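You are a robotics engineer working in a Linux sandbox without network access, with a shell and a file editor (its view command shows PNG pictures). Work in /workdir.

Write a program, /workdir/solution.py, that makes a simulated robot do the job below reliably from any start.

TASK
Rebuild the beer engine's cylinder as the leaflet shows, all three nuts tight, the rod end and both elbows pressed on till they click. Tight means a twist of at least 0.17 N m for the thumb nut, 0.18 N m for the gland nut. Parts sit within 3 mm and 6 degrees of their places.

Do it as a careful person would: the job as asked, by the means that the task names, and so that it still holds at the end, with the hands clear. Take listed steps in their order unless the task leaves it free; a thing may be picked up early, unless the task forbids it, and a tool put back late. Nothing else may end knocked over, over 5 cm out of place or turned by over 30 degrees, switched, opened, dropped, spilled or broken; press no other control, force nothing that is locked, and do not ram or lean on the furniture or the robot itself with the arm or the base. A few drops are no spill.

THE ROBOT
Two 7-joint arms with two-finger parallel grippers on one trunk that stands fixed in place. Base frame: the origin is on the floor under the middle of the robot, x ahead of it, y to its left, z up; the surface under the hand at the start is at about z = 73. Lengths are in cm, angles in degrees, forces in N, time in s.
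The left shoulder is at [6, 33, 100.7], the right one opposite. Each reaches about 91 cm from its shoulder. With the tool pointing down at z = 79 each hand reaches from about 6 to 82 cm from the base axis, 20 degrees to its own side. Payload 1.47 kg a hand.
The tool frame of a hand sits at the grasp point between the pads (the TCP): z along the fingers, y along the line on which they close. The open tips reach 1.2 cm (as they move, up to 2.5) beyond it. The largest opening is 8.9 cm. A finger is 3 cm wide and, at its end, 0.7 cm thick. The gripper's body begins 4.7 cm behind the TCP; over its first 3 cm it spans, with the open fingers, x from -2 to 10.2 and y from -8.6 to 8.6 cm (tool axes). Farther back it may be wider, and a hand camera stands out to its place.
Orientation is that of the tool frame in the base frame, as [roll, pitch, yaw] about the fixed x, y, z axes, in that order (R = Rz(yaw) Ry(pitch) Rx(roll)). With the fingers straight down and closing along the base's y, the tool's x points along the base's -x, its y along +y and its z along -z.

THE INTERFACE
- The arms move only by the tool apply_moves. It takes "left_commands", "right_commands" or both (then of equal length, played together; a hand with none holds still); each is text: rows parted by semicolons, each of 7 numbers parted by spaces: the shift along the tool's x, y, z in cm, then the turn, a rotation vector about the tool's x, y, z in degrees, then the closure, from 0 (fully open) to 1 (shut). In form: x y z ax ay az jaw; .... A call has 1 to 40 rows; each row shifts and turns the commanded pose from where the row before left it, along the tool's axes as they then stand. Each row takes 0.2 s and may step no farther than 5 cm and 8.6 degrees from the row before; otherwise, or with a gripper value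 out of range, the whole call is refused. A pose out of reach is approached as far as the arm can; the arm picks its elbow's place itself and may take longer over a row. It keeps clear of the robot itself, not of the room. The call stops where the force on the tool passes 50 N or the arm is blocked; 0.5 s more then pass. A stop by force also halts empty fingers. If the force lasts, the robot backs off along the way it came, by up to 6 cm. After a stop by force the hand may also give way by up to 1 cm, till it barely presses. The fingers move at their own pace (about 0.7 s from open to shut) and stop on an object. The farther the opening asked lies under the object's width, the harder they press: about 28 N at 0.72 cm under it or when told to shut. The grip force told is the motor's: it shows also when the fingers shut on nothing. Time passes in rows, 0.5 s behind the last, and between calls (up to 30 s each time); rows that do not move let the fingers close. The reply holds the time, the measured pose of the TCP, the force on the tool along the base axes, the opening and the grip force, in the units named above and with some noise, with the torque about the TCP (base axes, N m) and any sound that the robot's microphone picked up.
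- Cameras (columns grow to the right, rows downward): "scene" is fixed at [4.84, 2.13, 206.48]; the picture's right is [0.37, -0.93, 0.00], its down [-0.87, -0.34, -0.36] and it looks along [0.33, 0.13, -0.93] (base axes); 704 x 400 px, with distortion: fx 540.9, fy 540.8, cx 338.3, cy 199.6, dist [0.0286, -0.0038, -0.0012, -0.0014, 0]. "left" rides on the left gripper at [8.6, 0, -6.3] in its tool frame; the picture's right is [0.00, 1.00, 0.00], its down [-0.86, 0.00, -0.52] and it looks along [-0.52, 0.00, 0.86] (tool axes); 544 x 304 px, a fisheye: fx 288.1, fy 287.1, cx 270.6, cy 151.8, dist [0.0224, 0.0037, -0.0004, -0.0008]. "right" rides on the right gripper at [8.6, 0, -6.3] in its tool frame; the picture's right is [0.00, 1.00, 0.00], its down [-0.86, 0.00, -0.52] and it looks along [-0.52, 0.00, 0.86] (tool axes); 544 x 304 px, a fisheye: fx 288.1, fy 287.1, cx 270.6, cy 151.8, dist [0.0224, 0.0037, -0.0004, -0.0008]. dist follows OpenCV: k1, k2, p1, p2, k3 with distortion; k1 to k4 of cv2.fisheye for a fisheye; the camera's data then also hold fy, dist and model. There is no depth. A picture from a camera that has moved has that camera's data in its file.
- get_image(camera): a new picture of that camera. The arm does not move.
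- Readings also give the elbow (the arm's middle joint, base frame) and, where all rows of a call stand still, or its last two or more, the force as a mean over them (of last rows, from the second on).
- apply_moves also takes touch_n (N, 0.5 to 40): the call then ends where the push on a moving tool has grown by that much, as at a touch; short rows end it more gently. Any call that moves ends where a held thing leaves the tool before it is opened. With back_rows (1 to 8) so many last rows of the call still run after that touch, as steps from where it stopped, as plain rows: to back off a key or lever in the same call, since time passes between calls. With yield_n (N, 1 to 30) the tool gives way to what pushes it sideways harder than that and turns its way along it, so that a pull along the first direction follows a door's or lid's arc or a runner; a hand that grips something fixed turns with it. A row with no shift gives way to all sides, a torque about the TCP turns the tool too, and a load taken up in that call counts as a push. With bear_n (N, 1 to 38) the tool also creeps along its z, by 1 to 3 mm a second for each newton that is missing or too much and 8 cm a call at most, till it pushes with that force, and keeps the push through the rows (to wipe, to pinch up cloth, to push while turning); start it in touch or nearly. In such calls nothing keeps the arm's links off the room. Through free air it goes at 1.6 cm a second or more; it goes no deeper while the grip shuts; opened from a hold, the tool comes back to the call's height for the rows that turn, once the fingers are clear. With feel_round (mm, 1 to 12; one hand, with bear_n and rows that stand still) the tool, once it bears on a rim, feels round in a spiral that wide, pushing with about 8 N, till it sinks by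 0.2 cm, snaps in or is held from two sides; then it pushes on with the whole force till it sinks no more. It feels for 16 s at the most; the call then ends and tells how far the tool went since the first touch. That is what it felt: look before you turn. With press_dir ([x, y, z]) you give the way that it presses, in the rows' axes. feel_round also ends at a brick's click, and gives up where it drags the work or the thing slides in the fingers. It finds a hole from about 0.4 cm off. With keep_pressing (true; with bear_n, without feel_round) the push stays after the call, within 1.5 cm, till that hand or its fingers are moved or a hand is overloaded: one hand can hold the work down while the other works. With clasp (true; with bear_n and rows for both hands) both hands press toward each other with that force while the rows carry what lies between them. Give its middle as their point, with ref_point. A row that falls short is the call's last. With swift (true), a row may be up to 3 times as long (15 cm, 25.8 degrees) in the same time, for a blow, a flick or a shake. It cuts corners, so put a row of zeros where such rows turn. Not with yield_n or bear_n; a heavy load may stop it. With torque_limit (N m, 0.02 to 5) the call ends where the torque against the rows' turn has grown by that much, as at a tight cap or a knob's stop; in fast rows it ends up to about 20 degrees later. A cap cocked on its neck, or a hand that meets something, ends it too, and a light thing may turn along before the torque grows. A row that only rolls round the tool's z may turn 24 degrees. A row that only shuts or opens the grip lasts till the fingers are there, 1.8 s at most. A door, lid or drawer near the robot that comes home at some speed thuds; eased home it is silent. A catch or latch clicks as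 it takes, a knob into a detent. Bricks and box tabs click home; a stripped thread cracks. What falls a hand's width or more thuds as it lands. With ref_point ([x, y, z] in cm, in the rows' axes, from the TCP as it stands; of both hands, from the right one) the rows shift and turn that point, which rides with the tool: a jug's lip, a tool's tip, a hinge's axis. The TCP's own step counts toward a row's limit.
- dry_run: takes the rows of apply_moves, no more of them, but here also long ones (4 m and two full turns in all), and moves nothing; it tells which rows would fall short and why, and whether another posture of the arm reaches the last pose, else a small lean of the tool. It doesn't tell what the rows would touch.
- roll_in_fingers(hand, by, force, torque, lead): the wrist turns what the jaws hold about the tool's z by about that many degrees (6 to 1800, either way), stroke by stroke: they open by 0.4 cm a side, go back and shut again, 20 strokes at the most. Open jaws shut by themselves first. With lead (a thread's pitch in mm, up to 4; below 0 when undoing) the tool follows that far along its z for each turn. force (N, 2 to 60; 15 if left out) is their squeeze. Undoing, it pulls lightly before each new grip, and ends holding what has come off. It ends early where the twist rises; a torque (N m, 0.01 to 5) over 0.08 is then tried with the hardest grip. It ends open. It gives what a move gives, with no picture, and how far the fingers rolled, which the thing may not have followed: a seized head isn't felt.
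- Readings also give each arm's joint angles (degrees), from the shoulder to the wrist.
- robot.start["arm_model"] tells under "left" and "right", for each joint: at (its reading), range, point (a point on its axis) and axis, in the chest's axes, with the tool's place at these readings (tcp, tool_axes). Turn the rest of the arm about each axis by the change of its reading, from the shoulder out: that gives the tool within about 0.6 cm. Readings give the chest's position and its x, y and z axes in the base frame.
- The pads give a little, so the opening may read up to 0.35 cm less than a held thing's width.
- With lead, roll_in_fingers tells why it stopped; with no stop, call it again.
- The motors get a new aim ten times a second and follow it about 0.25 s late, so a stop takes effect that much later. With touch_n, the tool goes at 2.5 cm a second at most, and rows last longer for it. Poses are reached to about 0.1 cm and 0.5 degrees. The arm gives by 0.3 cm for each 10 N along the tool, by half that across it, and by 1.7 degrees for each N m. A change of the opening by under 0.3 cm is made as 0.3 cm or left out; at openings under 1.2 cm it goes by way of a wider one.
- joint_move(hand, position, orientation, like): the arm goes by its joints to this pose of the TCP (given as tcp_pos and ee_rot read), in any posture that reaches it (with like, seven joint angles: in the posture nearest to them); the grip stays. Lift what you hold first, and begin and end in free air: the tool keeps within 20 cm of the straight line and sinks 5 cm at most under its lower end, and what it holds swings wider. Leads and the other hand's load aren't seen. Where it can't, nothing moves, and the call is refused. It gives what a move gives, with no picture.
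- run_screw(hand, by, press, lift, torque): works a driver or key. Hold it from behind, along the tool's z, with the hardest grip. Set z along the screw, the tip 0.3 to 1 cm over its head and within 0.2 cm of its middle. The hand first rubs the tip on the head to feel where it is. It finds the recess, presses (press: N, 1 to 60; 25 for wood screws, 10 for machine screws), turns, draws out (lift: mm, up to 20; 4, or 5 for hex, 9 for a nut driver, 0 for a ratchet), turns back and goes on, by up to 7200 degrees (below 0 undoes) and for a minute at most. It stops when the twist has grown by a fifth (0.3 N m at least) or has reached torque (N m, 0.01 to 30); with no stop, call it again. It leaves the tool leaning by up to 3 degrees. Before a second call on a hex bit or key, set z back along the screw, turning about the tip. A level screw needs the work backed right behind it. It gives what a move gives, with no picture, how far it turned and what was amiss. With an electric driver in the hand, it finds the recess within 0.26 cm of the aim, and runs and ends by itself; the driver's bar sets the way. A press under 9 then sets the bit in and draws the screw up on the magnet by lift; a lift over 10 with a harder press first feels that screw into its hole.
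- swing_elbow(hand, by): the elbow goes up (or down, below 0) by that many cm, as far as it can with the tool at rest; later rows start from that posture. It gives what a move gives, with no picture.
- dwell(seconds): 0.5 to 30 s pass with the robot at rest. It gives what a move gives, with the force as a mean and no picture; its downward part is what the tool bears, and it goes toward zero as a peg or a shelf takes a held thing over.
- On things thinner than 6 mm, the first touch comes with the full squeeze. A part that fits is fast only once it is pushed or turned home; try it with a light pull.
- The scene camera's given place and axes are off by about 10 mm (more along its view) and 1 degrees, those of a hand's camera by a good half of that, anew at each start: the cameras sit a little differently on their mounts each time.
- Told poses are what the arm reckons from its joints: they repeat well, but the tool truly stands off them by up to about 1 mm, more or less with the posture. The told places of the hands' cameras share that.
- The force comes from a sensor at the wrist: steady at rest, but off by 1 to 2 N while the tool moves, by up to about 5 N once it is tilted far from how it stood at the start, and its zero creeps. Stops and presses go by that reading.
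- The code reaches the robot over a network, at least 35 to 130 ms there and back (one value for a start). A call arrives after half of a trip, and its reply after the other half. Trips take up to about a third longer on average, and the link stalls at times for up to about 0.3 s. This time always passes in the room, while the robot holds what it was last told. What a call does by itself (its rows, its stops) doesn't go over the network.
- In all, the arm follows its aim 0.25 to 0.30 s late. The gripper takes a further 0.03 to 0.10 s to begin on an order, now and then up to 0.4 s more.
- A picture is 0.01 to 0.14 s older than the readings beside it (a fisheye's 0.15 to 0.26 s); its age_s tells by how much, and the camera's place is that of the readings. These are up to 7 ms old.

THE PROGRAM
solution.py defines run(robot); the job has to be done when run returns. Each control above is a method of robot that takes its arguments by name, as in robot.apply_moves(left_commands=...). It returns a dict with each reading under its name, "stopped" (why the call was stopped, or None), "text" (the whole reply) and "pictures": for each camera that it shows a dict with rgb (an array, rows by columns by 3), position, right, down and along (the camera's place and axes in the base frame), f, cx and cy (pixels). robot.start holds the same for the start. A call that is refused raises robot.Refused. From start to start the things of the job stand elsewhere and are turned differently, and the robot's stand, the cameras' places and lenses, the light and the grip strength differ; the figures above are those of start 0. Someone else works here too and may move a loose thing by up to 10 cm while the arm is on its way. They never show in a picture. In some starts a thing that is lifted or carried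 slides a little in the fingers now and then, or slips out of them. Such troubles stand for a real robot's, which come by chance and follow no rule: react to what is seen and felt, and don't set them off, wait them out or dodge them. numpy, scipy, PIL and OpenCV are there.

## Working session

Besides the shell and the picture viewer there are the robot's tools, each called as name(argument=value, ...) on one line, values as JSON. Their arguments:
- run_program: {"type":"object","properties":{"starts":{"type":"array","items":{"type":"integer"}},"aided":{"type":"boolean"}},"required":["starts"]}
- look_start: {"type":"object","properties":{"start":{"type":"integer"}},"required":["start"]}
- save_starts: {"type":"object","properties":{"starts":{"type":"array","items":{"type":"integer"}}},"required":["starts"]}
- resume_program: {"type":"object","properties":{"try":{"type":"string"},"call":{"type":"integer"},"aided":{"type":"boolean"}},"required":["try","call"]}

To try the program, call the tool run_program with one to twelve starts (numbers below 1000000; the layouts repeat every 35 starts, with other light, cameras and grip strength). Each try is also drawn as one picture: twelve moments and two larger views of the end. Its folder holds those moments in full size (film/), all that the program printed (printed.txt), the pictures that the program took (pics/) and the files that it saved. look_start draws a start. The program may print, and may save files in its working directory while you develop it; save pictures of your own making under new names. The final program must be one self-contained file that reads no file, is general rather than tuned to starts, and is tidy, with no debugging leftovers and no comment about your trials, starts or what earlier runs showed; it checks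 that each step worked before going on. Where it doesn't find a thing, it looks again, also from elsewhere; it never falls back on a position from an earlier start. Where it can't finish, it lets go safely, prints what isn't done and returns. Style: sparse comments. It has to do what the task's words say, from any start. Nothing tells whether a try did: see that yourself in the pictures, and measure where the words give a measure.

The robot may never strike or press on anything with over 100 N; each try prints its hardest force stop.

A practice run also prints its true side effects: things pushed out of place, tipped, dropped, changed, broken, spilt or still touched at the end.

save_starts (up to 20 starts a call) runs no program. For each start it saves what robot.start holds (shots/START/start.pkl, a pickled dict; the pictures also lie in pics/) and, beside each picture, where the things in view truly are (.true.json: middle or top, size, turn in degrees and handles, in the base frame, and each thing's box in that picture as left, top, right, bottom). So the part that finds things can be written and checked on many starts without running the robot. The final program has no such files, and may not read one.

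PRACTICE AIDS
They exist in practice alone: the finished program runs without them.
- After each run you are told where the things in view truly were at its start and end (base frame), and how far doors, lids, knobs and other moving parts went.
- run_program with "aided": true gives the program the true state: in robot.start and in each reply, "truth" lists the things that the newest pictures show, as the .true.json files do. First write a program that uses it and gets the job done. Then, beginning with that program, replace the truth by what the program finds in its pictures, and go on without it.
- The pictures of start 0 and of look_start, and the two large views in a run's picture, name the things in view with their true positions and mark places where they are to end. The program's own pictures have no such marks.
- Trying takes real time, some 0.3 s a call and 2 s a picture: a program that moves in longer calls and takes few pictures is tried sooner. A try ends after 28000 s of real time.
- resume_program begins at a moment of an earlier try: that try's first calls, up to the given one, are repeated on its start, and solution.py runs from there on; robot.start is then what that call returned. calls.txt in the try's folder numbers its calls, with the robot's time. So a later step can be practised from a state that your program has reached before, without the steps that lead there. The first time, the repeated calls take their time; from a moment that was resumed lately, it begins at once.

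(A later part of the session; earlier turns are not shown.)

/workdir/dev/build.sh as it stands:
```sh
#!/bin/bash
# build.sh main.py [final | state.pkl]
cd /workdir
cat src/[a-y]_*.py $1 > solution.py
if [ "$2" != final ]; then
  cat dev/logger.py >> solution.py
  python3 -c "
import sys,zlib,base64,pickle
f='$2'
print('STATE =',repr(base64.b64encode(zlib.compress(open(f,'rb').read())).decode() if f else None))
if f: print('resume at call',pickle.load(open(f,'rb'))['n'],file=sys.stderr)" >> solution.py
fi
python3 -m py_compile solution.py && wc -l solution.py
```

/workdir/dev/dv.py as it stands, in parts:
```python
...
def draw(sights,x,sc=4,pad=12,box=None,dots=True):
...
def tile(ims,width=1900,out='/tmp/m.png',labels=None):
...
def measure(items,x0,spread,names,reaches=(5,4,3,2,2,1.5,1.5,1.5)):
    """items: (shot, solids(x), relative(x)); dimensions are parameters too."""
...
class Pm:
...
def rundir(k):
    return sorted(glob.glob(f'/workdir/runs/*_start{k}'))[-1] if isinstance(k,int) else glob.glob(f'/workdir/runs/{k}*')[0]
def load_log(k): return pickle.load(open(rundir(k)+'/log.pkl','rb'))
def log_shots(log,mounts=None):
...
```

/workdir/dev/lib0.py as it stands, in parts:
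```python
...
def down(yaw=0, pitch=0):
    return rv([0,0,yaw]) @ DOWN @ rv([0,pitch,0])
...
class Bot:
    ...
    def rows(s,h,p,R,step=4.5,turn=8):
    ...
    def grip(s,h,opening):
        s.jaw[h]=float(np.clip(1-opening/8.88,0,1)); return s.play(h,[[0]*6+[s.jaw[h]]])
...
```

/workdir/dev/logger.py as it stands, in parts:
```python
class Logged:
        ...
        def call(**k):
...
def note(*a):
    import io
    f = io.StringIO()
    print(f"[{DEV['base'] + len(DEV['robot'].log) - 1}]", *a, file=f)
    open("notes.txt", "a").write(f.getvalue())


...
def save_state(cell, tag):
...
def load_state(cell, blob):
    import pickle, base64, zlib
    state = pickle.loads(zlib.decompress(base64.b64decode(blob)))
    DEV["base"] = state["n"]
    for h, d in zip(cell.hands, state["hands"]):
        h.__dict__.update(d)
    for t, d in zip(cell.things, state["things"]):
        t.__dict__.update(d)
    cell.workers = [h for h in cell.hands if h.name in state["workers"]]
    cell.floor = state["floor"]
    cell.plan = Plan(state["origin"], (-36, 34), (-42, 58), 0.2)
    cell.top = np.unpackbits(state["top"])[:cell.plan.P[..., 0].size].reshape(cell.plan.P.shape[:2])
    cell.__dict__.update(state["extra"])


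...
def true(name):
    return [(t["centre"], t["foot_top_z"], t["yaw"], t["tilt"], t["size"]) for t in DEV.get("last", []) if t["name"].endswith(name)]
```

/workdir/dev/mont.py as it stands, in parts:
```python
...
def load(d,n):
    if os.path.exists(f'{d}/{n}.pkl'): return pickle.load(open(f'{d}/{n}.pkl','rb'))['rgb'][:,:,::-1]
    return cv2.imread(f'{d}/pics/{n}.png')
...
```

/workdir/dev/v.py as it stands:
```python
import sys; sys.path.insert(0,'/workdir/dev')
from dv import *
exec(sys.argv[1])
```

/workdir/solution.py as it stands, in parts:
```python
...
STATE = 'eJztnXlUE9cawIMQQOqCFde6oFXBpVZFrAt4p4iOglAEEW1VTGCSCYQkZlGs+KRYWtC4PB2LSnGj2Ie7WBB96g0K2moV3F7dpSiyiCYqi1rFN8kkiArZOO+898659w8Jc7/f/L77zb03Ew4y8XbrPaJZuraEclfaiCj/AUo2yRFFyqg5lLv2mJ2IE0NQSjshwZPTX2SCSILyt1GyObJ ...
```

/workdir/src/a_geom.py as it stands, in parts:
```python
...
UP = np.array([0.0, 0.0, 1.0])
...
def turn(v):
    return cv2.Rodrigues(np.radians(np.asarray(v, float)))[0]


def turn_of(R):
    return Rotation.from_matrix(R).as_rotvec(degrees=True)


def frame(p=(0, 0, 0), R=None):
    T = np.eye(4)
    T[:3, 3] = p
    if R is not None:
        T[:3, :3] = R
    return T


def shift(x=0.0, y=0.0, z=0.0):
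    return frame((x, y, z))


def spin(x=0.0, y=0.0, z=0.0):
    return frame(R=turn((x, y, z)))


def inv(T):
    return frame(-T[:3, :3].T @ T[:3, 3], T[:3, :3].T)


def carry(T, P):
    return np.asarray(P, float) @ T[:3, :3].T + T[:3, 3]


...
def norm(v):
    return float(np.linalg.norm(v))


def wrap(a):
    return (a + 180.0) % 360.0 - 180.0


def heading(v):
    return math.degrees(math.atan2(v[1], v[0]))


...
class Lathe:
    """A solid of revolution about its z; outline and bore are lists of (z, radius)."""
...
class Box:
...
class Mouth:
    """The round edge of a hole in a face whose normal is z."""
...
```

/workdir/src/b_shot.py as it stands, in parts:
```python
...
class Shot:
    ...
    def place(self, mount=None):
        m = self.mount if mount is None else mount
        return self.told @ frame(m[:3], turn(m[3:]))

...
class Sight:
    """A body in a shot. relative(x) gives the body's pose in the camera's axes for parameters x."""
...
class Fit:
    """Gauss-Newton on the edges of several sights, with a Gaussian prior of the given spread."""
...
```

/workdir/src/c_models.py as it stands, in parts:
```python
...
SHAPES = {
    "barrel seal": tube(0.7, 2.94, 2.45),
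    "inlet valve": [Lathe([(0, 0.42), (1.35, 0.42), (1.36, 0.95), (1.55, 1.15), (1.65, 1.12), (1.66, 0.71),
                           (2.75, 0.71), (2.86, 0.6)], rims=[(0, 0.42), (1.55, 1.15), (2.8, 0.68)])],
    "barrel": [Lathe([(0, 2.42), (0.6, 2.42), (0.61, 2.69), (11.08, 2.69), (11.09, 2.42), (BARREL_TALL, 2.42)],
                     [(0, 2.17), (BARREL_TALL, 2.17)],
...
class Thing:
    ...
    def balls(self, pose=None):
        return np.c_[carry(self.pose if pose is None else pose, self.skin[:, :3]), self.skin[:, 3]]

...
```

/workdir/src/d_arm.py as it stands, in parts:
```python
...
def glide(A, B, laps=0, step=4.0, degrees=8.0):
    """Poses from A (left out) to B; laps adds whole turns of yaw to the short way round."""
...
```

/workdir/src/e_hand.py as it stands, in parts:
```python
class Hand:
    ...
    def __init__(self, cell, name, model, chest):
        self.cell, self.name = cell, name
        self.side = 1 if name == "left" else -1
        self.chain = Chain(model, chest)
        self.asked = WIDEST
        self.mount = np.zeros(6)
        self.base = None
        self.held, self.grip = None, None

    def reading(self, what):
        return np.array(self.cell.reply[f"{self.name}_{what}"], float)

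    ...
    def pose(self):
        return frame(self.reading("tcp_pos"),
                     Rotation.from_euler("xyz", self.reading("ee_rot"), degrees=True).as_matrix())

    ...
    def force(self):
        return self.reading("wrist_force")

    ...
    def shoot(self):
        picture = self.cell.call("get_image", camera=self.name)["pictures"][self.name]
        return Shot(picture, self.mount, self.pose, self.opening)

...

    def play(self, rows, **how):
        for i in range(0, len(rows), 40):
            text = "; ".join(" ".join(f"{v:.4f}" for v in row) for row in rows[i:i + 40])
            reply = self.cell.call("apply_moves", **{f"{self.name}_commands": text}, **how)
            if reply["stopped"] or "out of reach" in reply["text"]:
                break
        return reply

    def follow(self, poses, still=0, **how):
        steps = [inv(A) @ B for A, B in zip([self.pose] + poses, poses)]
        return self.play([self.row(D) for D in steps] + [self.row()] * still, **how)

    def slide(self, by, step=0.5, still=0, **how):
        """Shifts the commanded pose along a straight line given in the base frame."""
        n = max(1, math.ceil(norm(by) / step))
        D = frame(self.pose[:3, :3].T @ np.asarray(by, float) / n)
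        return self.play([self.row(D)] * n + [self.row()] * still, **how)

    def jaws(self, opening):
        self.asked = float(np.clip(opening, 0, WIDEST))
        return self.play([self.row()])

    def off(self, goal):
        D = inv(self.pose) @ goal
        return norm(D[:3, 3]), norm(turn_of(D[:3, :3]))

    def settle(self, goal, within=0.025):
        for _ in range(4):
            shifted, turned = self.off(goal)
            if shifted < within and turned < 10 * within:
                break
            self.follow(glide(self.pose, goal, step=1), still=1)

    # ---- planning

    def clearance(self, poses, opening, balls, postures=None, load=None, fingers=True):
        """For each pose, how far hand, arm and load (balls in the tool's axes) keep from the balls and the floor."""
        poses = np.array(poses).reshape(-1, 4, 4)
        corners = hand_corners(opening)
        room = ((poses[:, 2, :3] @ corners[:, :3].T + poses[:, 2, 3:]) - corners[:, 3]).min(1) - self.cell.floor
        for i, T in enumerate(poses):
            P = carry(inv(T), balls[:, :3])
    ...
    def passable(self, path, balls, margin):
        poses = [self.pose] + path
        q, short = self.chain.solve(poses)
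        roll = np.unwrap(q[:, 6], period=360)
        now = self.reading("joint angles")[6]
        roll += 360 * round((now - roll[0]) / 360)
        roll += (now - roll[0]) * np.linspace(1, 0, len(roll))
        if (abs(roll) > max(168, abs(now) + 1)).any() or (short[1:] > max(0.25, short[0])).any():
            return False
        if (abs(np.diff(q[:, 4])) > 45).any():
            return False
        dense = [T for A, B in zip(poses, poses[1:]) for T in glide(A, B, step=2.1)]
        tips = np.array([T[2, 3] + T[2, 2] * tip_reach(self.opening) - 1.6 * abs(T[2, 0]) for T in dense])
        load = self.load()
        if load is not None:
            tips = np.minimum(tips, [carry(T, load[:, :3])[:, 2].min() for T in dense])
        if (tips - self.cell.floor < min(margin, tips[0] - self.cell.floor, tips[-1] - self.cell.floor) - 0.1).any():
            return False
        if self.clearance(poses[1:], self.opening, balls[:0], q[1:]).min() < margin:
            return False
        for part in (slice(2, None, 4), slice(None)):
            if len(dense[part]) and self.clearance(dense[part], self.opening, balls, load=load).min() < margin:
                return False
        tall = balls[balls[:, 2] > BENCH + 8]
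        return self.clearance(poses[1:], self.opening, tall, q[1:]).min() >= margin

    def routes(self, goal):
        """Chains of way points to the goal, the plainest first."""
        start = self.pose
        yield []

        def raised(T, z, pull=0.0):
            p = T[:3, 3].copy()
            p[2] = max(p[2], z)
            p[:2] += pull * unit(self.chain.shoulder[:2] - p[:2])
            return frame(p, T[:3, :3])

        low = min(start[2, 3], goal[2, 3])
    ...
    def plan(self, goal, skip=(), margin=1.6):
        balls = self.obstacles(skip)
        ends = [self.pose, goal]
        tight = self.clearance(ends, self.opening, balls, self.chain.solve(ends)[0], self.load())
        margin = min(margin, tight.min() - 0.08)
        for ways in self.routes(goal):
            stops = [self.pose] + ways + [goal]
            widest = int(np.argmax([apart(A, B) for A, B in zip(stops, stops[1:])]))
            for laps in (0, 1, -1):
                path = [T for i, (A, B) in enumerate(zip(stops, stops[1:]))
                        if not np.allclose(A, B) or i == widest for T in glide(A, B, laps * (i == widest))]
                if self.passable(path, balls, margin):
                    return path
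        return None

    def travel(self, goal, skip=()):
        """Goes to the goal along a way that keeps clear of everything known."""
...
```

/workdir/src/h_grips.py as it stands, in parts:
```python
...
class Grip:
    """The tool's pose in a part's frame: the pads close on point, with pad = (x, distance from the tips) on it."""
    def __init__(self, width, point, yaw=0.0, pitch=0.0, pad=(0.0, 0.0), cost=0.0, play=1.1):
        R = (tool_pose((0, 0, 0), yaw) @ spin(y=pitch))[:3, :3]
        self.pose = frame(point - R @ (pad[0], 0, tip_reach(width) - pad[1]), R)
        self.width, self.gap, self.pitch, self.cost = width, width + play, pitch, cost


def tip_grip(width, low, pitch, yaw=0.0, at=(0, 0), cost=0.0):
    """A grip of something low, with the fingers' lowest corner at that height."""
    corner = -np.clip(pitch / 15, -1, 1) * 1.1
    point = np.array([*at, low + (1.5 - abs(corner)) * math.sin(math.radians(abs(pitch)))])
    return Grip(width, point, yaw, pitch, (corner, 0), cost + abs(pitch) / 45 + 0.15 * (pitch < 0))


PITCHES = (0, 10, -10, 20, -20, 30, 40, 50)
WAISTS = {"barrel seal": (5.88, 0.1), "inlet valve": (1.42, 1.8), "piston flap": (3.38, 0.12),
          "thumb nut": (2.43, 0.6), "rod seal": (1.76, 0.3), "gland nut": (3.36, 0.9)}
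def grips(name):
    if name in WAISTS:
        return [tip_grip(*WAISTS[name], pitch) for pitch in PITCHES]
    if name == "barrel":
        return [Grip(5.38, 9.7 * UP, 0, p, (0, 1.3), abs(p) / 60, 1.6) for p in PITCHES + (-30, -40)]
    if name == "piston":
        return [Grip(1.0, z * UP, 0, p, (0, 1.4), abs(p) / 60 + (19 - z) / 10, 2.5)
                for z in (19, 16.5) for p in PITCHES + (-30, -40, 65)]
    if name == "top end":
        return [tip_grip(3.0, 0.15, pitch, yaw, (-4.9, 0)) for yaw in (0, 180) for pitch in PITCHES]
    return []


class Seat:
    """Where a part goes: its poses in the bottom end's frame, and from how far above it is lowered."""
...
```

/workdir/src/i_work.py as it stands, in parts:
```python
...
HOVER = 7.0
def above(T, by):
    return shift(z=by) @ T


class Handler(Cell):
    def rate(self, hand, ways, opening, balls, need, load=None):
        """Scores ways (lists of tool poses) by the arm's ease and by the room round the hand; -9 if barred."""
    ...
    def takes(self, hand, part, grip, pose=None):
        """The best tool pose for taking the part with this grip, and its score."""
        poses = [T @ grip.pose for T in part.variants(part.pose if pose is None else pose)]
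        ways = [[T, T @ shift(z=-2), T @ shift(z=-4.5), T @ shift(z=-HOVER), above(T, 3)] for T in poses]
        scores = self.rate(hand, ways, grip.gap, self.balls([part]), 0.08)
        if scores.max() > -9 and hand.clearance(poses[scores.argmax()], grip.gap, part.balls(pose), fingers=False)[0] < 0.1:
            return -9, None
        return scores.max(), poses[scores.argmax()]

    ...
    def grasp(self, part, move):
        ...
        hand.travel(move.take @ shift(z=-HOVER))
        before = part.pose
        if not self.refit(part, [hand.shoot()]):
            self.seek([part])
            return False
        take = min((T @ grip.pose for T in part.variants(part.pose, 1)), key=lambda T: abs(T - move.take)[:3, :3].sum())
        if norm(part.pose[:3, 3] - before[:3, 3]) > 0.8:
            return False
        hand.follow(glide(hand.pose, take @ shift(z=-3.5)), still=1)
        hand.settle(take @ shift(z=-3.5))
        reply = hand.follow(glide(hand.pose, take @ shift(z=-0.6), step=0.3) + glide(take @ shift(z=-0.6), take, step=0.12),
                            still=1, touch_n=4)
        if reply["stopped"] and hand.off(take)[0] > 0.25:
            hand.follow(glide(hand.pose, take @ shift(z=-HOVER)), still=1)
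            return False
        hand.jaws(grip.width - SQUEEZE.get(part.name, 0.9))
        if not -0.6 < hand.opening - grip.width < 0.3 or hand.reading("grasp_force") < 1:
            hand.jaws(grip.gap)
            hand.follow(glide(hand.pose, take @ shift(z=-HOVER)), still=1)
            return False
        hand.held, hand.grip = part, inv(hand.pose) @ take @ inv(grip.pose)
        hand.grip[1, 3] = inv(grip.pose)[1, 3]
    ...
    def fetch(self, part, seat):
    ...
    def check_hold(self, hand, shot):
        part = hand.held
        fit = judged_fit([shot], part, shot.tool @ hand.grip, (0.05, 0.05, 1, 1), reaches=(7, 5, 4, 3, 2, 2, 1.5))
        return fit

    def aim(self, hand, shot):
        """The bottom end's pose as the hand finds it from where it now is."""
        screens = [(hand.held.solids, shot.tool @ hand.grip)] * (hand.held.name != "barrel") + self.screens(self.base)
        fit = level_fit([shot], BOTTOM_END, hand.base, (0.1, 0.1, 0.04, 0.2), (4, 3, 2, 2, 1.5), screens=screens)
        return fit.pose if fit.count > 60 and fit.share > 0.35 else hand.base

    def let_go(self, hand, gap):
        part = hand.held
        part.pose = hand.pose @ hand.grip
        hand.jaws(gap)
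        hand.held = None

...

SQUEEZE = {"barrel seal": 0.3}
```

View /tmp/m.png

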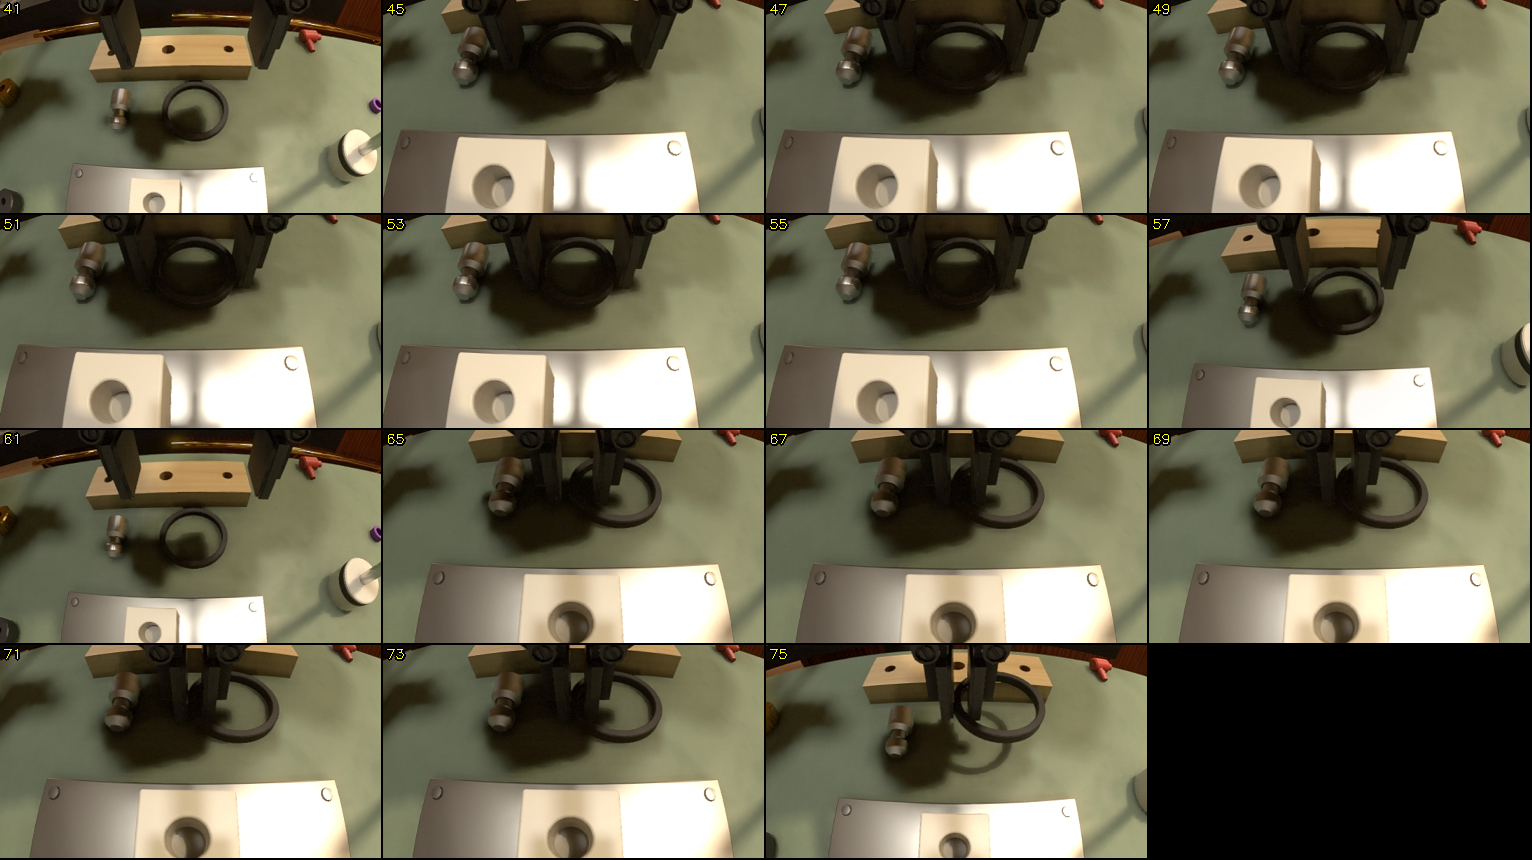

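```bash
cd /workdir && python3 - <<'EOF'
s=open('src/e_hand.py').read()
s=s.replace('''        self.held, self.grip = None, None

''','''        self.held, self.grip = None, None
        self.aim = self.pose

''',1)
old=s[s.index('    def play(self'):s.index('    def jaws(self')]
new='''    def play(self, rows, **how):
        """Plays rows and keeps an estimate of the commanded pose, which is steadier than the readings."""
        for i in range(0, len(rows), 40):
            text = "; ".join(" ".join(f"{v:.4f}" for v in row) for row in rows[i:i + 40])
            reply = self.cell.call("apply_moves", **{f"{self.name}_commands": text}, **how)
            for row in rows[i:i + 40]:
                self.aim = self.aim @ frame(row[:3], turn(row[3:6]))
            ended = reply["stopped"] or "out of reach" in reply["text"]
            miss = inv(self.aim) @ self.pose
            share = 1 if ended or "bear_n" in how or norm(miss[:3, 3]) > 0.25 else 0.35
            self.aim = self.aim @ frame(share * miss[:3, 3], turn(share * turn_of(miss[:3, :3])))
            if ended:
                break
        return reply

    def follow(self, poses, still=0, **how):
        steps = [inv(A) @ B for A, B in zip([self.aim] + poses, poses)]
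        return self.play([self.row(D) for D in steps] + [self.row()] * still, **how)

    def go(self, goal, step=2.0, still=1, **how):
        return self.follow(glide(self.aim, goal, step=step), still, **how)

    def slide(self, by, step=0.5, still=0, **how):
        """Shifts the commanded pose along a straight line given in the base frame."""
        return self.go(frame(by) @ self.aim, step, still, **how)

'''
s=s.replace(old,new)
old=s[s.index('    def settle(self'):s.index('    # ---- planning')]
new='''    def settle(self, goal, within=0.06):
        for _ in range(3):
            self.go(goal)
            shifted, turned = self.off(goal)
            if shifted < within and turned < 0.6:
                break

'''
s=s.replace(old,new)
s=s.replace("poses = [self.pose] + path","poses = [self.aim] + path").replace("        start = self.pose\n","        start = self.aim\n").replace("stops = [self.pose] + ways","stops = [self.aim] + ways")
open('src/e_hand.py','w').write(s)

s=open('src/h_grips.py').read()
s=s.replace('''WAISTS = {"barrel seal": (5.88, 0.1), "inlet valve"''','''WAISTS = {"inlet valve"''')
s=s.replace('''    if name == "barrel":
''','''    if name == "barrel seal":
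        return [tip_grip(0.95, 0.15, pitch, at=(0, y)) for y in (2.46, -2.46) for pitch in PITCHES]
    if name == "barrel":
''')
open('src/h_grips.py','w').write(s)
s=open('src/i_work.py').read()
s=s.replace('''        hand.follow(glide(hand.pose, take @ shift(z=-3.5)), still=1)
        hand.settle(take @ shift(z=-3.5))
        reply = hand.follow(glide(hand.pose, take @ shift(z=-0.6), step=0.3) + glide(take @ shift(z=-0.6), take, step=0.12),''','''        hand.go(take @ shift(z=-3.5))
        reply = hand.follow(glide(hand.aim, take @ shift(z=-0.6), step=0.4) + glide(take @ shift(z=-0.6), take, step=0.15),''')
s=s.replace("hand.follow(glide(hand.pose, take @ shift(z=-HOVER)), still=1)","hand.go(take @ shift(z=-HOVER))")
s=s.replace('SQUEEZE = {"barrel seal": 0.3}','SQUEEZE = {}')
open('src/i_work.py','w').write(s)
s=open('src/c_models.py').read()
open('src/c_models.py','w').write(s)
s=open('dev/logger.py').read()
s=s.replace('''        h.__dict__.update(d)
''','''        h.__dict__.update(d)
        if "aim" not in d: h.aim = h.pose
''')
s+='''

def probe(hand, name, step, n, limit, way=-UP):
    out = []
    for _ in range(n):
        r = hand.play([hand.row(frame(hand.pose[:3, :3].T @ way * step)), hand.row()])
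        t = min(true(name), key=lambda t: norm(np.array(t[0])[:2] - hand.pose[:2, 3]))
        out.append(f"{hand.pose[2, 3] - 73:.2f}:{hand.force[2]:.0f}:{t[1][0] - 73:.1f}" + ("!" if "sound" in r["text"].lower() or "click" in r["text"] else ""))
        if hand.force[2] > limit:
            break
    print(name, "z:F:foot", " ".join(out), hand.force)


def rel(cell, name):
    B = inv(cell.base.pose)
    t = min(true(name), key=lambda t: norm(carry(B, t[0])[:2]))
    return f"{name}: xy {carry(B, t[0])[:2]} z {np.array(t[1]) - 73} yaw {wrap(t[2] - heading(cell.base.pose[:3, 0])):.0f} tilt {t[3]}"
'''
open('dev/logger.py','w').write(s)
EOF
cat > dev/x1.py <<'EOF'


def bring(cell, part, seat):
    move = cell.fetch(part, seat)
    hand = move.hand
    note("grip", part.name, hand.name, move.grip.pitch, hand.opening)
    hand.travel(above(hand.base @ move.seat @ inv(hand.grip), seat.rise + 1))
    shot = hand.shoot()
    cell.check_hold(hand, shot)
    goal = cell.aim(hand, shot) @ move.seat @ inv(hand.grip)
    hand.settle(above(goal, seat.rise))
    hand.slide(-(seat.rise - seat.release + 0.15) * UP, 0.2, touch_n=3)
    print(part.name, "ends", (hand.pose[2, 3] - goal[2, 3]).round(2), bool(cell.reply["stopped"]), rel(cell, part.name))
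    hand.shoot()
    return hand, move


def leave(cell, hand, move, name):
    cell.let_go(hand, move.grip.gap)
    hand.slide(hand.pose[:3, 2] * -HOVER, 1, still=1)
    hand.shoot()
    print("   left", rel(cell, name))


def run(robot):
    cell = Handler(robot)
    load_state(cell, STATE)
    P = lambda name, k=0: [p for p in cell.parts if p.name == name][k]
    hand, move = bring(cell, P("barrel seal"), Seat([shift(z=3.2)], 1.0))
    leave(cell, hand, move, "barrel seal")
    save_state(cell, "ring")
    hand, move = bring(cell, P("inlet valve"), Seat([shift(z=3.2 - 1.35)], 1.8))
    probe(hand, "valve", 0.12, 22, 25)
    hand.slide(0.5 * UP)
    leave(cell, hand, move, "valve")
    save_state(cell, "valve")
    hand, move = bring(cell, P("barrel"), Seat([shift(z=3.2)], 2.2))
    probe(hand, "barrel", 0.12, 12, 20)
    hand.slide(0.5 * UP)
    leave(cell, hand, move, "barrel")
    print(rel(cell, "barrel seal"))
    save_state(cell, "barrel")
    hand, move = bring(cell, P("piston"), Seat([shift(z=3.2)], 12.3))
    probe(hand, "piston", 0.12, 12, 10)
    hand.slide(0.3 * UP)
    leave(cell, hand, move, "piston")
    save_state(cell, "piston")
EOF
bash dev/build.sh dev/x1.py runs/009_start35/state_survey.pkl
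```

```text
1727 solution.pyresume at call 38
```

resume_program(try="009_start35", call=38, aided=true)

```text
start 35: the program ran to its end; ended at 235 s after 108 calls; force stops 0; side effects: none; picture: runs/011_start35/film.png
truly, at the start (base frame, cm): inlet valve middle [47.2, 40.0, 74.4], turned -147.0 degrees; barrel seal middle [41.7, 14.6, 73.3], turned 73.0 degrees; barrel seal middle [57.6, 29.5, 73.3], turned -148.0 degrees; cylinder barrel middle [51.0, 47.3, 78.9], turned 37.0 degrees; piston middle [47.4, 28.6, 83.5], turned -165.0 degrees; piston flap middle [65.4, 31.5, 73.4], turned -110.0 degrees; top end middle [64.4, -8.4, 75.2], turned -97.0 degrees; rod seal middle [41.6, 36.3, 73.5], turned -23.0 degrees; thumb nut middle [52.0, -2.4, 73.9], turned -12.0 degrees; thumb nut middle [67.3, 16.7, 73.9], turned -175.0 degrees; gland nut middle [39.5, -9.5, 74.0], turned -113.0 degrees; rod end middle [42.1, 7.8, 73.9], turned 0.0 degrees; inlet elbow middle [40.5, -18.9, 73.7], turned -121.0 degrees; outlet elbow middle [31.7, 30.3, 73.7], turned 5.0 degrees
truly, at the end (base frame, cm): barrel seal middle [55.8, 12.0, 76.6], turned -1.0 degrees; barrel seal middle [57.6, 29.5, 73.3], turned -148.0 degrees; cylinder barrel middle [55.9, 12.0, 82.2], turned -53.0 degrees; piston middle [55.9, 12.0, 86.7], turned 165.0 degrees; piston flap middle [65.4, 31.5, 73.4], turned -110.0 degrees; top end middle [64.4, -8.4, 75.2], turned -97.0 degrees; rod seal middle [41.6, 36.3, 73.5], turned -23.0 degrees; thumb nut middle [52.0, -2.4, 73.9], turned -12.0 degrees; thumb nut middle [67.3, 16.7, 73.9], turned -175.0 degrees; gland nut middle [39.5, -9.5, 74.0], turned -113.0 degrees; rod end middle [42.1, 7.8, 73.9], turned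 0.0 degrees; inlet elbow middle [40.5, -18.9, 73.7], turned -121.0 degrees; outlet elbow middle [31.7, 30.3, 73.7], turned 5.0 degrees; cylinder leaflet middle [84.3, 4.7, 86.3], turned -87.0 degrees; blue stopper middle [46.3, -58.5, 76.4], turned 90.0 degrees; red stopper middle [46.3, -64.5, 76.4], turned 90.0 degrees
barrel seal ends 0.22 True barrel seal: xy [-0.18 -0.02] z [3.4 4.1] yaw -2 tilt 0
   left barrel seal: xy [-0.18 -0.02] z [3.4 4.1] yaw -2 tilt 0
inlet valve ends 1.01 True inlet valve: xy [-0.08 -0.02] z [2.9 5.8] yaw 48 tilt 0
valve z:F:foot 7.29:-0:2.9 7.29:2:2.9 7.24:3:2.9 7.23:5:2.8 7.12:6:2.7 7.09:6:2.7 7.03:7:2.6 7.02:10:2.6 6.92:10:2.5 6.80:11:2.4 6.80:12:2.4 6.77:13:2.4 6.67:13:2.3 6.56:13:2.2 6.41:13:2.0 6.32:14:1.9 6.21:13:1.8 6.19:15:1.8 6.17:18:1.8 6.11:19:1.8 6.08:20:1.8 6.06:22:1.8 [-7.9  3.2 22.4]
   left valve: xy [ 0.02 -0.02] z [1.8 4.7] yaw 47 tilt 0
barrel ends 0.3 True barrel: xy [-0.08 -0.02] z [ 3.5 15.3] yaw -53 tilt 0
barrel z:F:foot 14.10:2:3.5 14.08:4:3.5 14.00:5:3.4 14.00:6:3.4 13.99:7:3.4 13.89:9:3.3 13.87:10:3.2 13.87:11:3.2 13.86:14:3.2 13.85:15:3.3 13.85:17:3.3 13.84:18:3.3 [-3.2  1.7 17.5]
   left barrel: xy [ 0.02 -0.02] z [ 3.3 15.1] yaw -53 tilt 0
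barrel seal: xy [-0.08 -0.02] z [3.2 4. ] yaw -1 tilt 0
piston ends -0.02 True piston: xy [-0.08 -0.02] z [ 3.2 24.2] yaw 165 tilt 0
piston z:F:foot 23.26:2:3.2 23.26:3:3.2 23.25:5:3.2 23.25:6:3.2 23.25:7:3.2 23.24:10:3.2 [-0.7  0.  10.1]
   left piston: xy [ 0.02 -0.02] z [ 3.2 24.2] yaw 165 tilt 0
real 245 cpu 5
```

```bash
cd /workdir && python3 - <<'EOF'
s=open('dev/x1.py').read()
s=s[:s.index('    hand, move = bring(cell, P("barrel seal")')]
open('dev/x_lib.py','w').write(s)
EOF
cat dev/x_lib.py > dev/x1.py; cat >> dev/x1.py <<'EOF'
    B = cell.base.pose
    P("piston").pose = B @ shift(z=3.2)
    P("barrel").pose = B @ shift(z=3.27)
    hand, move = bring(cell, P("piston flap"), Seat([shift(z=5.85)], 19.0, 12.3))
    leave(cell, hand, move, "flap")
    P("piston flap").pose = B @ shift(z=5.85)
    print(cell.robot.log[-3][2]["text"][-300:])
    save_state(cell, "flap")
    hand, move = bring(cell, P("barrel seal", 1), Seat([shift(z=14.36)], 10.5, 0.5))
    note(true("barrel seal"))
    leave(cell, hand, move, "barrel seal")
    print(true("barrel seal"))
    save_state(cell, "ring2")
    hand, move = bring(cell, P("top end"), Seat([shift(z=15.05)], 9.8))
    probe(hand, "top end", 0.12, 12, 20)
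    hand.slide(0.5 * UP)
    leave(cell, hand, move, "top end")
    print(true("barrel seal"))
    save_state(cell, "top")
EOF
bash dev/build.sh dev/x1.py runs/011_start35/state_piston.pkl
```

```text
1727 solution.pyresume at call 146
```

resume_program(try="011_start35", call=146, aided=true)

```text
start 35: the program ran to its end; ended at 260 s after 17 calls; force stops 0; side effects: none; picture: runs/012_start35/film.png
truly, at the start (base frame, cm): inlet valve middle [47.2, 40.0, 74.4], turned -147.0 degrees; barrel seal middle [41.7, 14.6, 73.3], turned 73.0 degrees; barrel seal middle [57.6, 29.5, 73.3], turned -148.0 degrees; cylinder barrel middle [51.0, 47.3, 78.9], turned 37.0 degrees; piston middle [47.4, 28.6, 83.5], turned -165.0 degrees; piston flap middle [65.4, 31.5, 73.4], turned -110.0 degrees; top end middle [64.4, -8.4, 75.2], turned -97.0 degrees; rod seal middle [41.6, 36.3, 73.5], turned -23.0 degrees; thumb nut middle [52.0, -2.4, 73.9], turned -12.0 degrees; thumb nut middle [67.3, 16.7, 73.9], turned -175.0 degrees; gland nut middle [39.5, -9.5, 74.0], turned -113.0 degrees; rod end middle [42.1, 7.8, 73.9], turned 0.0 degrees; inlet elbow middle [40.5, -18.9, 73.7], turned -121.0 degrees; outlet elbow middle [31.7, 30.3, 73.7], turned 5.0 degrees
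truly, at the end (base frame, cm): barrel seal middle [55.8, 12.0, 76.6], turned -1.0 degrees; barrel seal middle [57.6, 29.5, 73.3], turned -148.0 degrees; cylinder barrel middle [55.9, 12.0, 82.2], turned -53.0 degrees; piston middle [55.9, 12.0, 86.7], turned 165.0 degrees; piston flap middle [55.8, 12.0, 79.4], turned -165.0 degrees; top end middle [64.4, -8.4, 75.2], turned -97.0 degrees; rod seal middle [41.6, 36.3, 73.5], turned -23.0 degrees; thumb nut middle [52.0, -2.4, 73.9], turned -12.0 degrees; thumb nut middle [67.3, 16.7, 73.9], turned -175.0 degrees; gland nut middle [39.5, -9.5, 74.0], turned -113.0 degrees; rod end middle [42.1, 7.8, 73.9], turned 0.0 degrees; inlet elbow middle [40.5, -18.9, 73.7], turned -121.0 degrees; outlet elbow middle [31.7, 30.3, 73.7], turned 5.0 degrees; cylinder leaflet middle [84.3, 4.7, 86.3], turned -87.0 degrees; blue stopper middle [46.3, -58.5, 76.4], turned 90.0 degrees; red stopper middle [46.3, -64.5, 76.4], turned 90.0 degrees
piston flap ends 18.12 True piston flap: xy [-0.18 -0.02] z [23.9 24.8] yaw -124 tilt 1
   left flap: xy [-0.08 -0.02] z [6.  6.8] yaw -165 tilt 0
ght_grasp_force: 0.0
right_joint angles: [-1.2, -43.6, -12.9, 130.3, -8.9, 92.4, -81.1]
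right_elbow: [-10.49, -33.8, 125.5]
left joints allow a turn about the tool's z of: [180.0, -170.0]
chest position: [0.01, -0.01, 100.7]
chest axes: [[1.0, 0.0, 0.0], [0.0, 1.0, 0.0], [0.0, 0.0, 1.0]]
heard: thud
    hand, move = bring(cell, P("barrel seal", 1), Seat([shift(z=14.36)], 10.5, 0.5))
                 ~~~~~^^^^^^^^^^^^^^^^^^^^^^^^^^^^^^^^^^^^^^^^^^^^^^^^^^^^^^^^^^^^^^
  File "solution.py", line 1539, in bring
    move = cell.fetch(part, seat)
  File "solution.py", line 1497, in fetch
    raise Trouble(f"no grip for the {part.name}")
<run_path>.Trouble: no grip for the barrel seal

real 42 cpu 2
```

```bash
cd /workdir && cat runs/011*/notes.txt runs/012*/notes.txt | cut -c1-150; python3 dev/v.py "show_fits('011',tags=['check_hold','aim'],sc=460)"; cp /tmp/m.png /tmp/a.png;  python3 dev/v.py "show_pics('012')"
```

```text
[42]   fit refit [-0.06 -0.02 -0.    0.01  0.    0.  ] n 267 share 0.78
[46] grip barrel seal left 0 0.96
[48]   fit check_hold [-0.01 -0.04 -0.03  0.89  0.37  0.  ] n 273 share 0.44
[48]   fit aim [ 0.04  0.02 -0.01 -0.09] n 823 share 0.75
[50]   ~ apply_moves stopped in row 6 (left hand): the force on the tool changed by as much as was asked; the commanded pose now lies on the row's lin
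[54] == state ring
[57]   fit refit [ 0.08 -0.1   0.   -0.   -0.    0.  ] n 62 share 0.87
[61] grip inlet valve left 0 1.37
[63]   fit check_hold [ 0.01  0.   -0.01  0.08  0.01  0.  ] n 38 share 0.71
[63]   fit aim [ 0.02  0.    0.01 -0.02] n 860 share 0.73
[65]   ~ apply_moves stopped in row 6 (left hand): the force on the tool changed by as much as was asked; the commanded pose now lies on the row's lin
[92] == state valve
[95]   fit refit [ 0.1  -0.07 -0.   -0.03  0.01  0.  ] n 308 share 0.51
[99] grip barrel left 0 5.4
[101]   fit check_hold [ 0.01 -0.04 -0.04 -0.7   0.04  0.  ] n 244 share 0.43
[101]   fit aim [ 0.03 -0.01 -0.01  0.05] n 791 share 0.75
[105]   ~ apply_moves stopped in row 11 (left hand): the force on the tool changed by as much as was asked; the commanded pose now lies on the row's l
[122] == state barrel
[125]   fit refit [-0.2  -0.07 -0.    0.03  0.06  0.  ] n 200 share 0.89
[129] grip piston left 0 0.96
[131]   fit check_hold [ 0.03  0.01 -0.03 -0.08  0.1   0.  ] n 186 share 0.86
[131]   fit aim [-0.05 -0.02  0.    0.  ] n 501 share 0.79
[135]   ~ apply_moves stopped in row 23 (left hand): the force on the tool changed by as much as was asked; the commanded pose now lies on the row's l
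[146] == state piston
[149]   fit refit [ 0.03 -0.01 -0.    0.   -0.01  0.  ] n 114 share 0.58
[153] grip piston flap left 0 3.11
[155]   fit check_hold [ 0.03  0.03 -0.02 -0.06  0.06  0.  ] n 103 share 0.59
[155]   fit aim [-0.   -0.01  0.01  0.01] n 621 share 0.72
[159]   ~ apply_moves stopped in row 7 (left hand): the force on the tool changed by as much as was asked; the commanded pose now lies on the row's li
[161]   ~ apply_moves heard: thud
[163] == state flap
```

View /tmp/a.png

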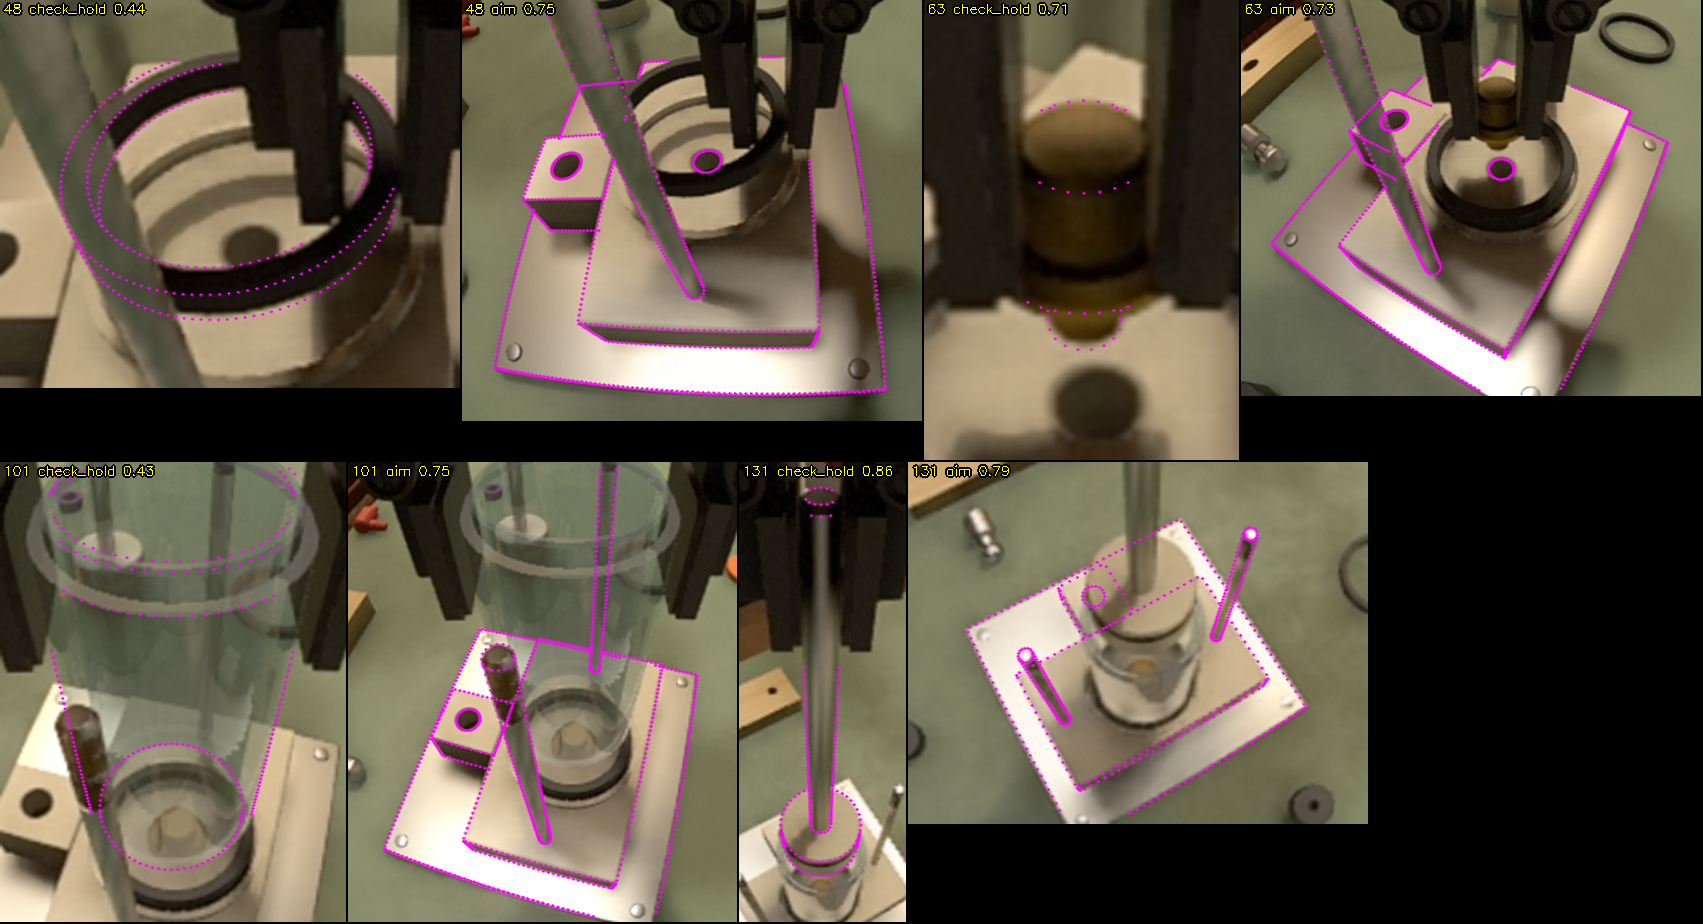

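View /tmp/m.png

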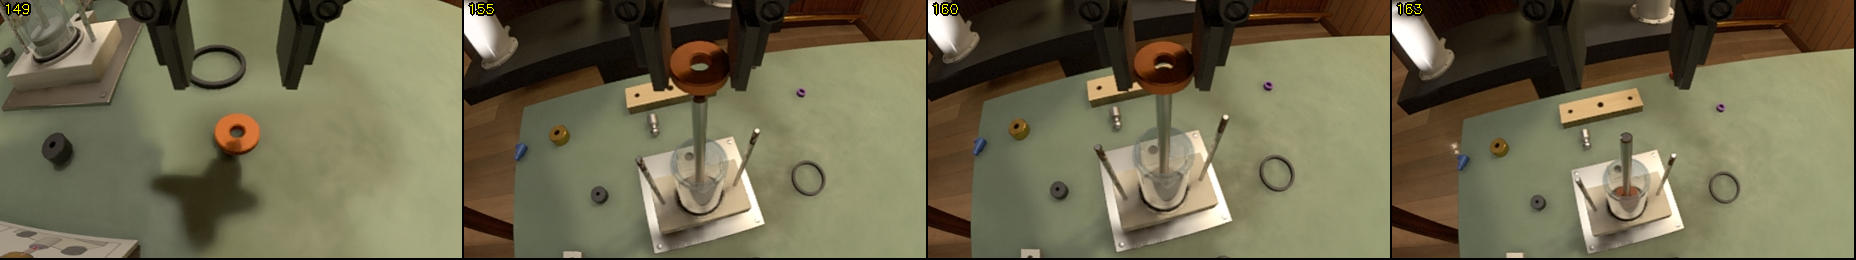

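```bash
cd /workdir && cat >> dev/dv.py <<'EOF'
def run_state(k):
    fs=glob.glob(rundir(k)+'/state_*.pkl') or glob.glob('/workdir/runs/009*/state_survey.pkl')
    return pickle.load(open(fs[0],'rb'))
def run_shots(k,st=None):
    st=st or run_state(k); log=load_log(k); b,_=pickle.load(open(rundir(k)+'/fits.pkl','rb'))
    m={h['name']:h['mount'] for h in st['hands']}; m['scene']=np.zeros(6)
    return {s.call+b:s for s in log_shots(log,m)}, {h['name']:h['base'] for h in st['hands']}
EOF
cat > /tmp/t.py <<'EOF'
S,_=run_shots('010'); S2,B=run_shots('011')
ims=[]
for s,sg in ((S[75],-1),(S2[48],1)):
    g=tip_grip(0.95,0.15,0,at=(0,sg*2.46))
    best=None
    for sg in (1,-1):
        g=tip_grip(0.95,0.15,0,at=(0,sg*2.46))
        p=Pm(x=(0,.3),y=(0,.3),z=(0,.05),sx=(1,.1),sy=(1,.1),rx=(0,3),ry=(0,3))
        def rel(x,s=s,g=g):
            o=p(x); return inv(s.place())@s.tool@inv(g.pose)@shift(o.x,o.y,o.z)@spin(o.rx,o.ry)@np.diag([o.sx,o.sy,1,1])
        ss=[Sight(s,SHAPES['barrel seal'],rel)]
        f=Fit(ss,p.x0,p.sp,(8,7,6,5,4,3,2,2,1.5))
        if best is None or f.share>best[0].share: best=(f,ss,sg)
    f,ss,sg=best; print(sg,f.x,f.share); ims.append(draw(ss,f.x,500))
# seat
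p=Pm(seat=(3.1,.2),ro=(3.3,.2),ri=(3.05,.2),h=(3.5,.2),x=(0,.1),y=(0,.1),blk=(3.05,.2),hole=(.52,.1))
S9,_=run_shots('009')
def sol(x):
    o=p(x); return [Box((-3.75,-6.27,.55),(3.75,6.27,o.blk)),Box((-7.4,-1.6,.55),(-3.75,1.6,o.blk)),Box((-8.65, -7.9, 0), (6.3, 7.9, 0.55)),Mouth(0,0,o.seat,o.hole),Lathe([(o.blk,o.ro),(o.h,o.ro)],[(o.blk,o.ri),(o.h,o.ri)])]
it=[(S9[c],sol,lambda x,s=S9[c]:inv(s.place())@B['left']@shift(p(x).x,p(x).y)) for c in (75,81,84,97)]
f,ss=measure(it,p.x0,p.sp,p.names)
ims+=[draw([s],f.x,500) for s in ss]
tile(ims)
EOF
python3 dev/v.py "exec(open('/tmp/t.py').read())"
```

```text
1 [ 0.051 -0.062  0.     0.995  1.006  0.238 -0.321] 0.6950443983078003
-1 [-0.156 -0.018 -0.014  0.93   1.    -1.112 -4.464] 0.5080116987228394
seat=3.080(0.017) ro=3.390(0.006) ri=3.126(0.007) h=3.504(0.011) x=0.023(0.004) y=-0.014(0.003) blk=3.042(0.009) hole=0.577(0.009)
share [0.72 0.82 0.71 0.72]
```

View /tmp/m.png

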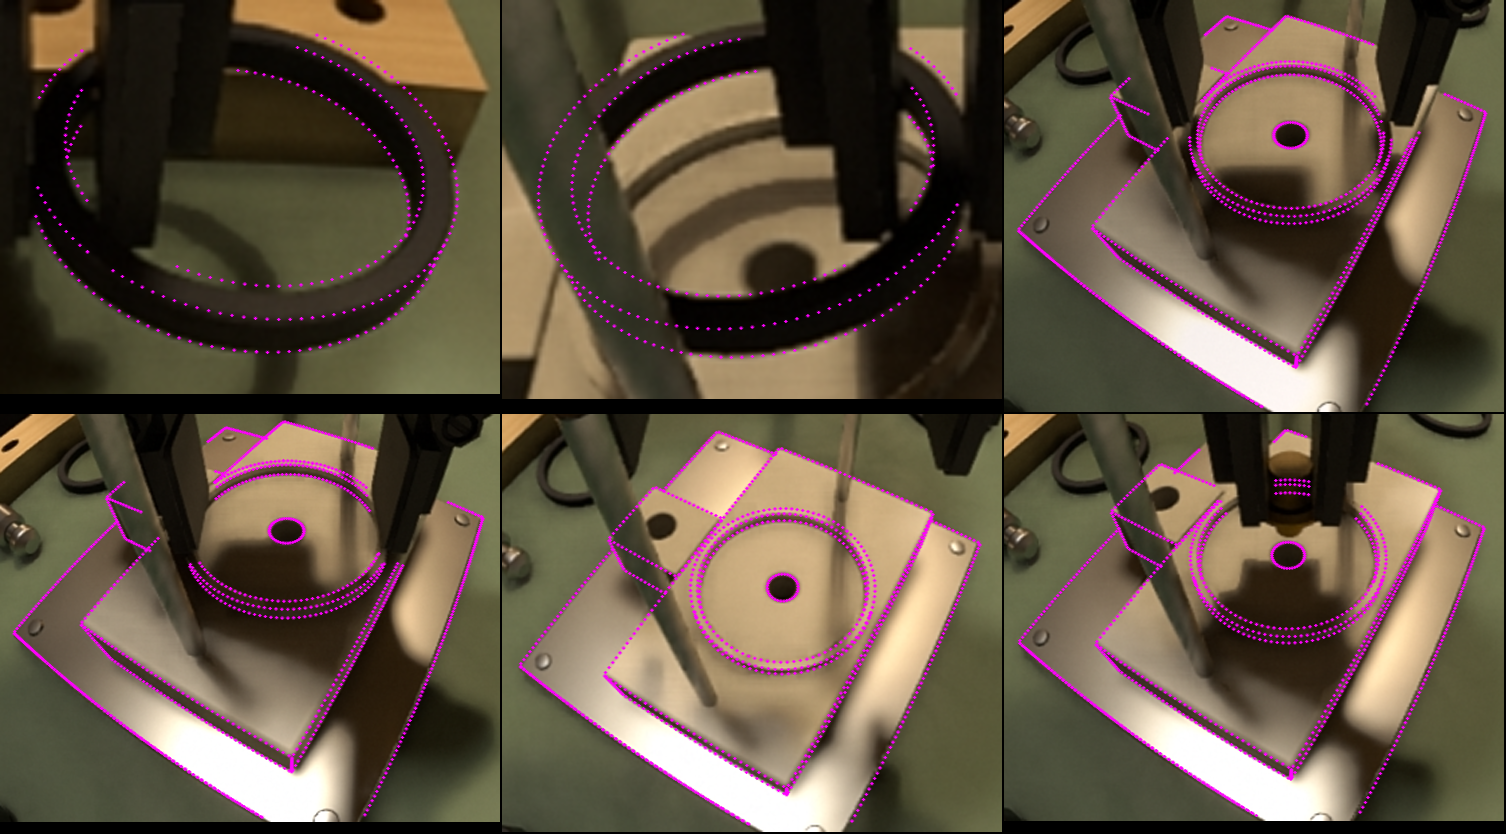

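```bash
cd /workdir && python3 - <<'EOF'
s=open('src/h_grips.py').read()
s=s.replace('''        return [tip_grip(0.95, 0.15, pitch, at=(0, y)) for y in (2.46, -2.46) for pitch in PITCHES]
''','''        return [wall_grip(side, pitch) for side in (1, -1) for pitch in (0, 30, 40, 50, 58)]
''')
s=s.replace('''PITCHES = (''','''def wall_grip(side, pitch):
    """A pinch of a barrel seal's wall, one finger inside it; pitched, only the pads' corners reach down."""
    if pitch == 0:
        return Grip(0.95, np.array([0, 2.46 * side, 0.15]))
    return Grip(0.56, np.array([0, 2.66 * side, 0.12]), 0, pitch, (-1.45, 0), pitch / 45, 1.2)


PITCHES = (''')
s=s.replace("self.width, self.gap, self.pitch, self.cost = width, width + play, pitch, cost","self.width, self.gap, self.slack = width, width + play, max(width + 0.6, 1.25)\n        self.pitch, self.cost = pitch, cost")
open('src/h_grips.py','w').write(s)
s=open('src/i_work.py').read()
s=s.replace('''        scores = self.rate(hand, ways, grip.gap, self.balls([part]), 0.08)
        return scores.max(), poses''','''        scores = self.rate(hand, ways, grip.slack, self.balls([part]), 0.08)
        return scores.max(), poses''')
open('src/i_work.py','w').write(s)
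s=open('dev/x_lib.py').read()
s=s.replace("cell.let_go(hand, move.grip.gap)","cell.let_go(hand, move.grip.slack)")
open('dev/x_lib.py','w').write(s)
EOF
cat dev/x_lib.py > dev/x1.py; cat >> dev/x1.py <<'EOF'
    B = cell.base.pose
    P("piston flap").pose = B @ shift(z=6)
    hand, move = bring(cell, P("barrel seal", 1), Seat([shift(z=14.36)], 10.5, 0.7))
    print(true("barrel seal"))
    hand.slide(-0.5 * UP, 0.1, touch_n=3)
    print(true("barrel seal"))
    leave(cell, hand, move, "barrel seal")
    print(true("barrel seal"))
    save_state(cell, "ring2")
    hand, move = bring(cell, P("top end"), Seat([shift(z=15.05)], 9.8))
    probe(hand, "top end", 0.12, 12, 20)
    hand.slide(0.5 * UP)
    leave(cell, hand, move, "top end")
    print(true("barrel seal"))
    save_state(cell, "top")
EOF
bash dev/build.sh dev/x1.py runs/012_start35/state_flap.pkl
```

```text
1731 solution.pyresume at call 163
```

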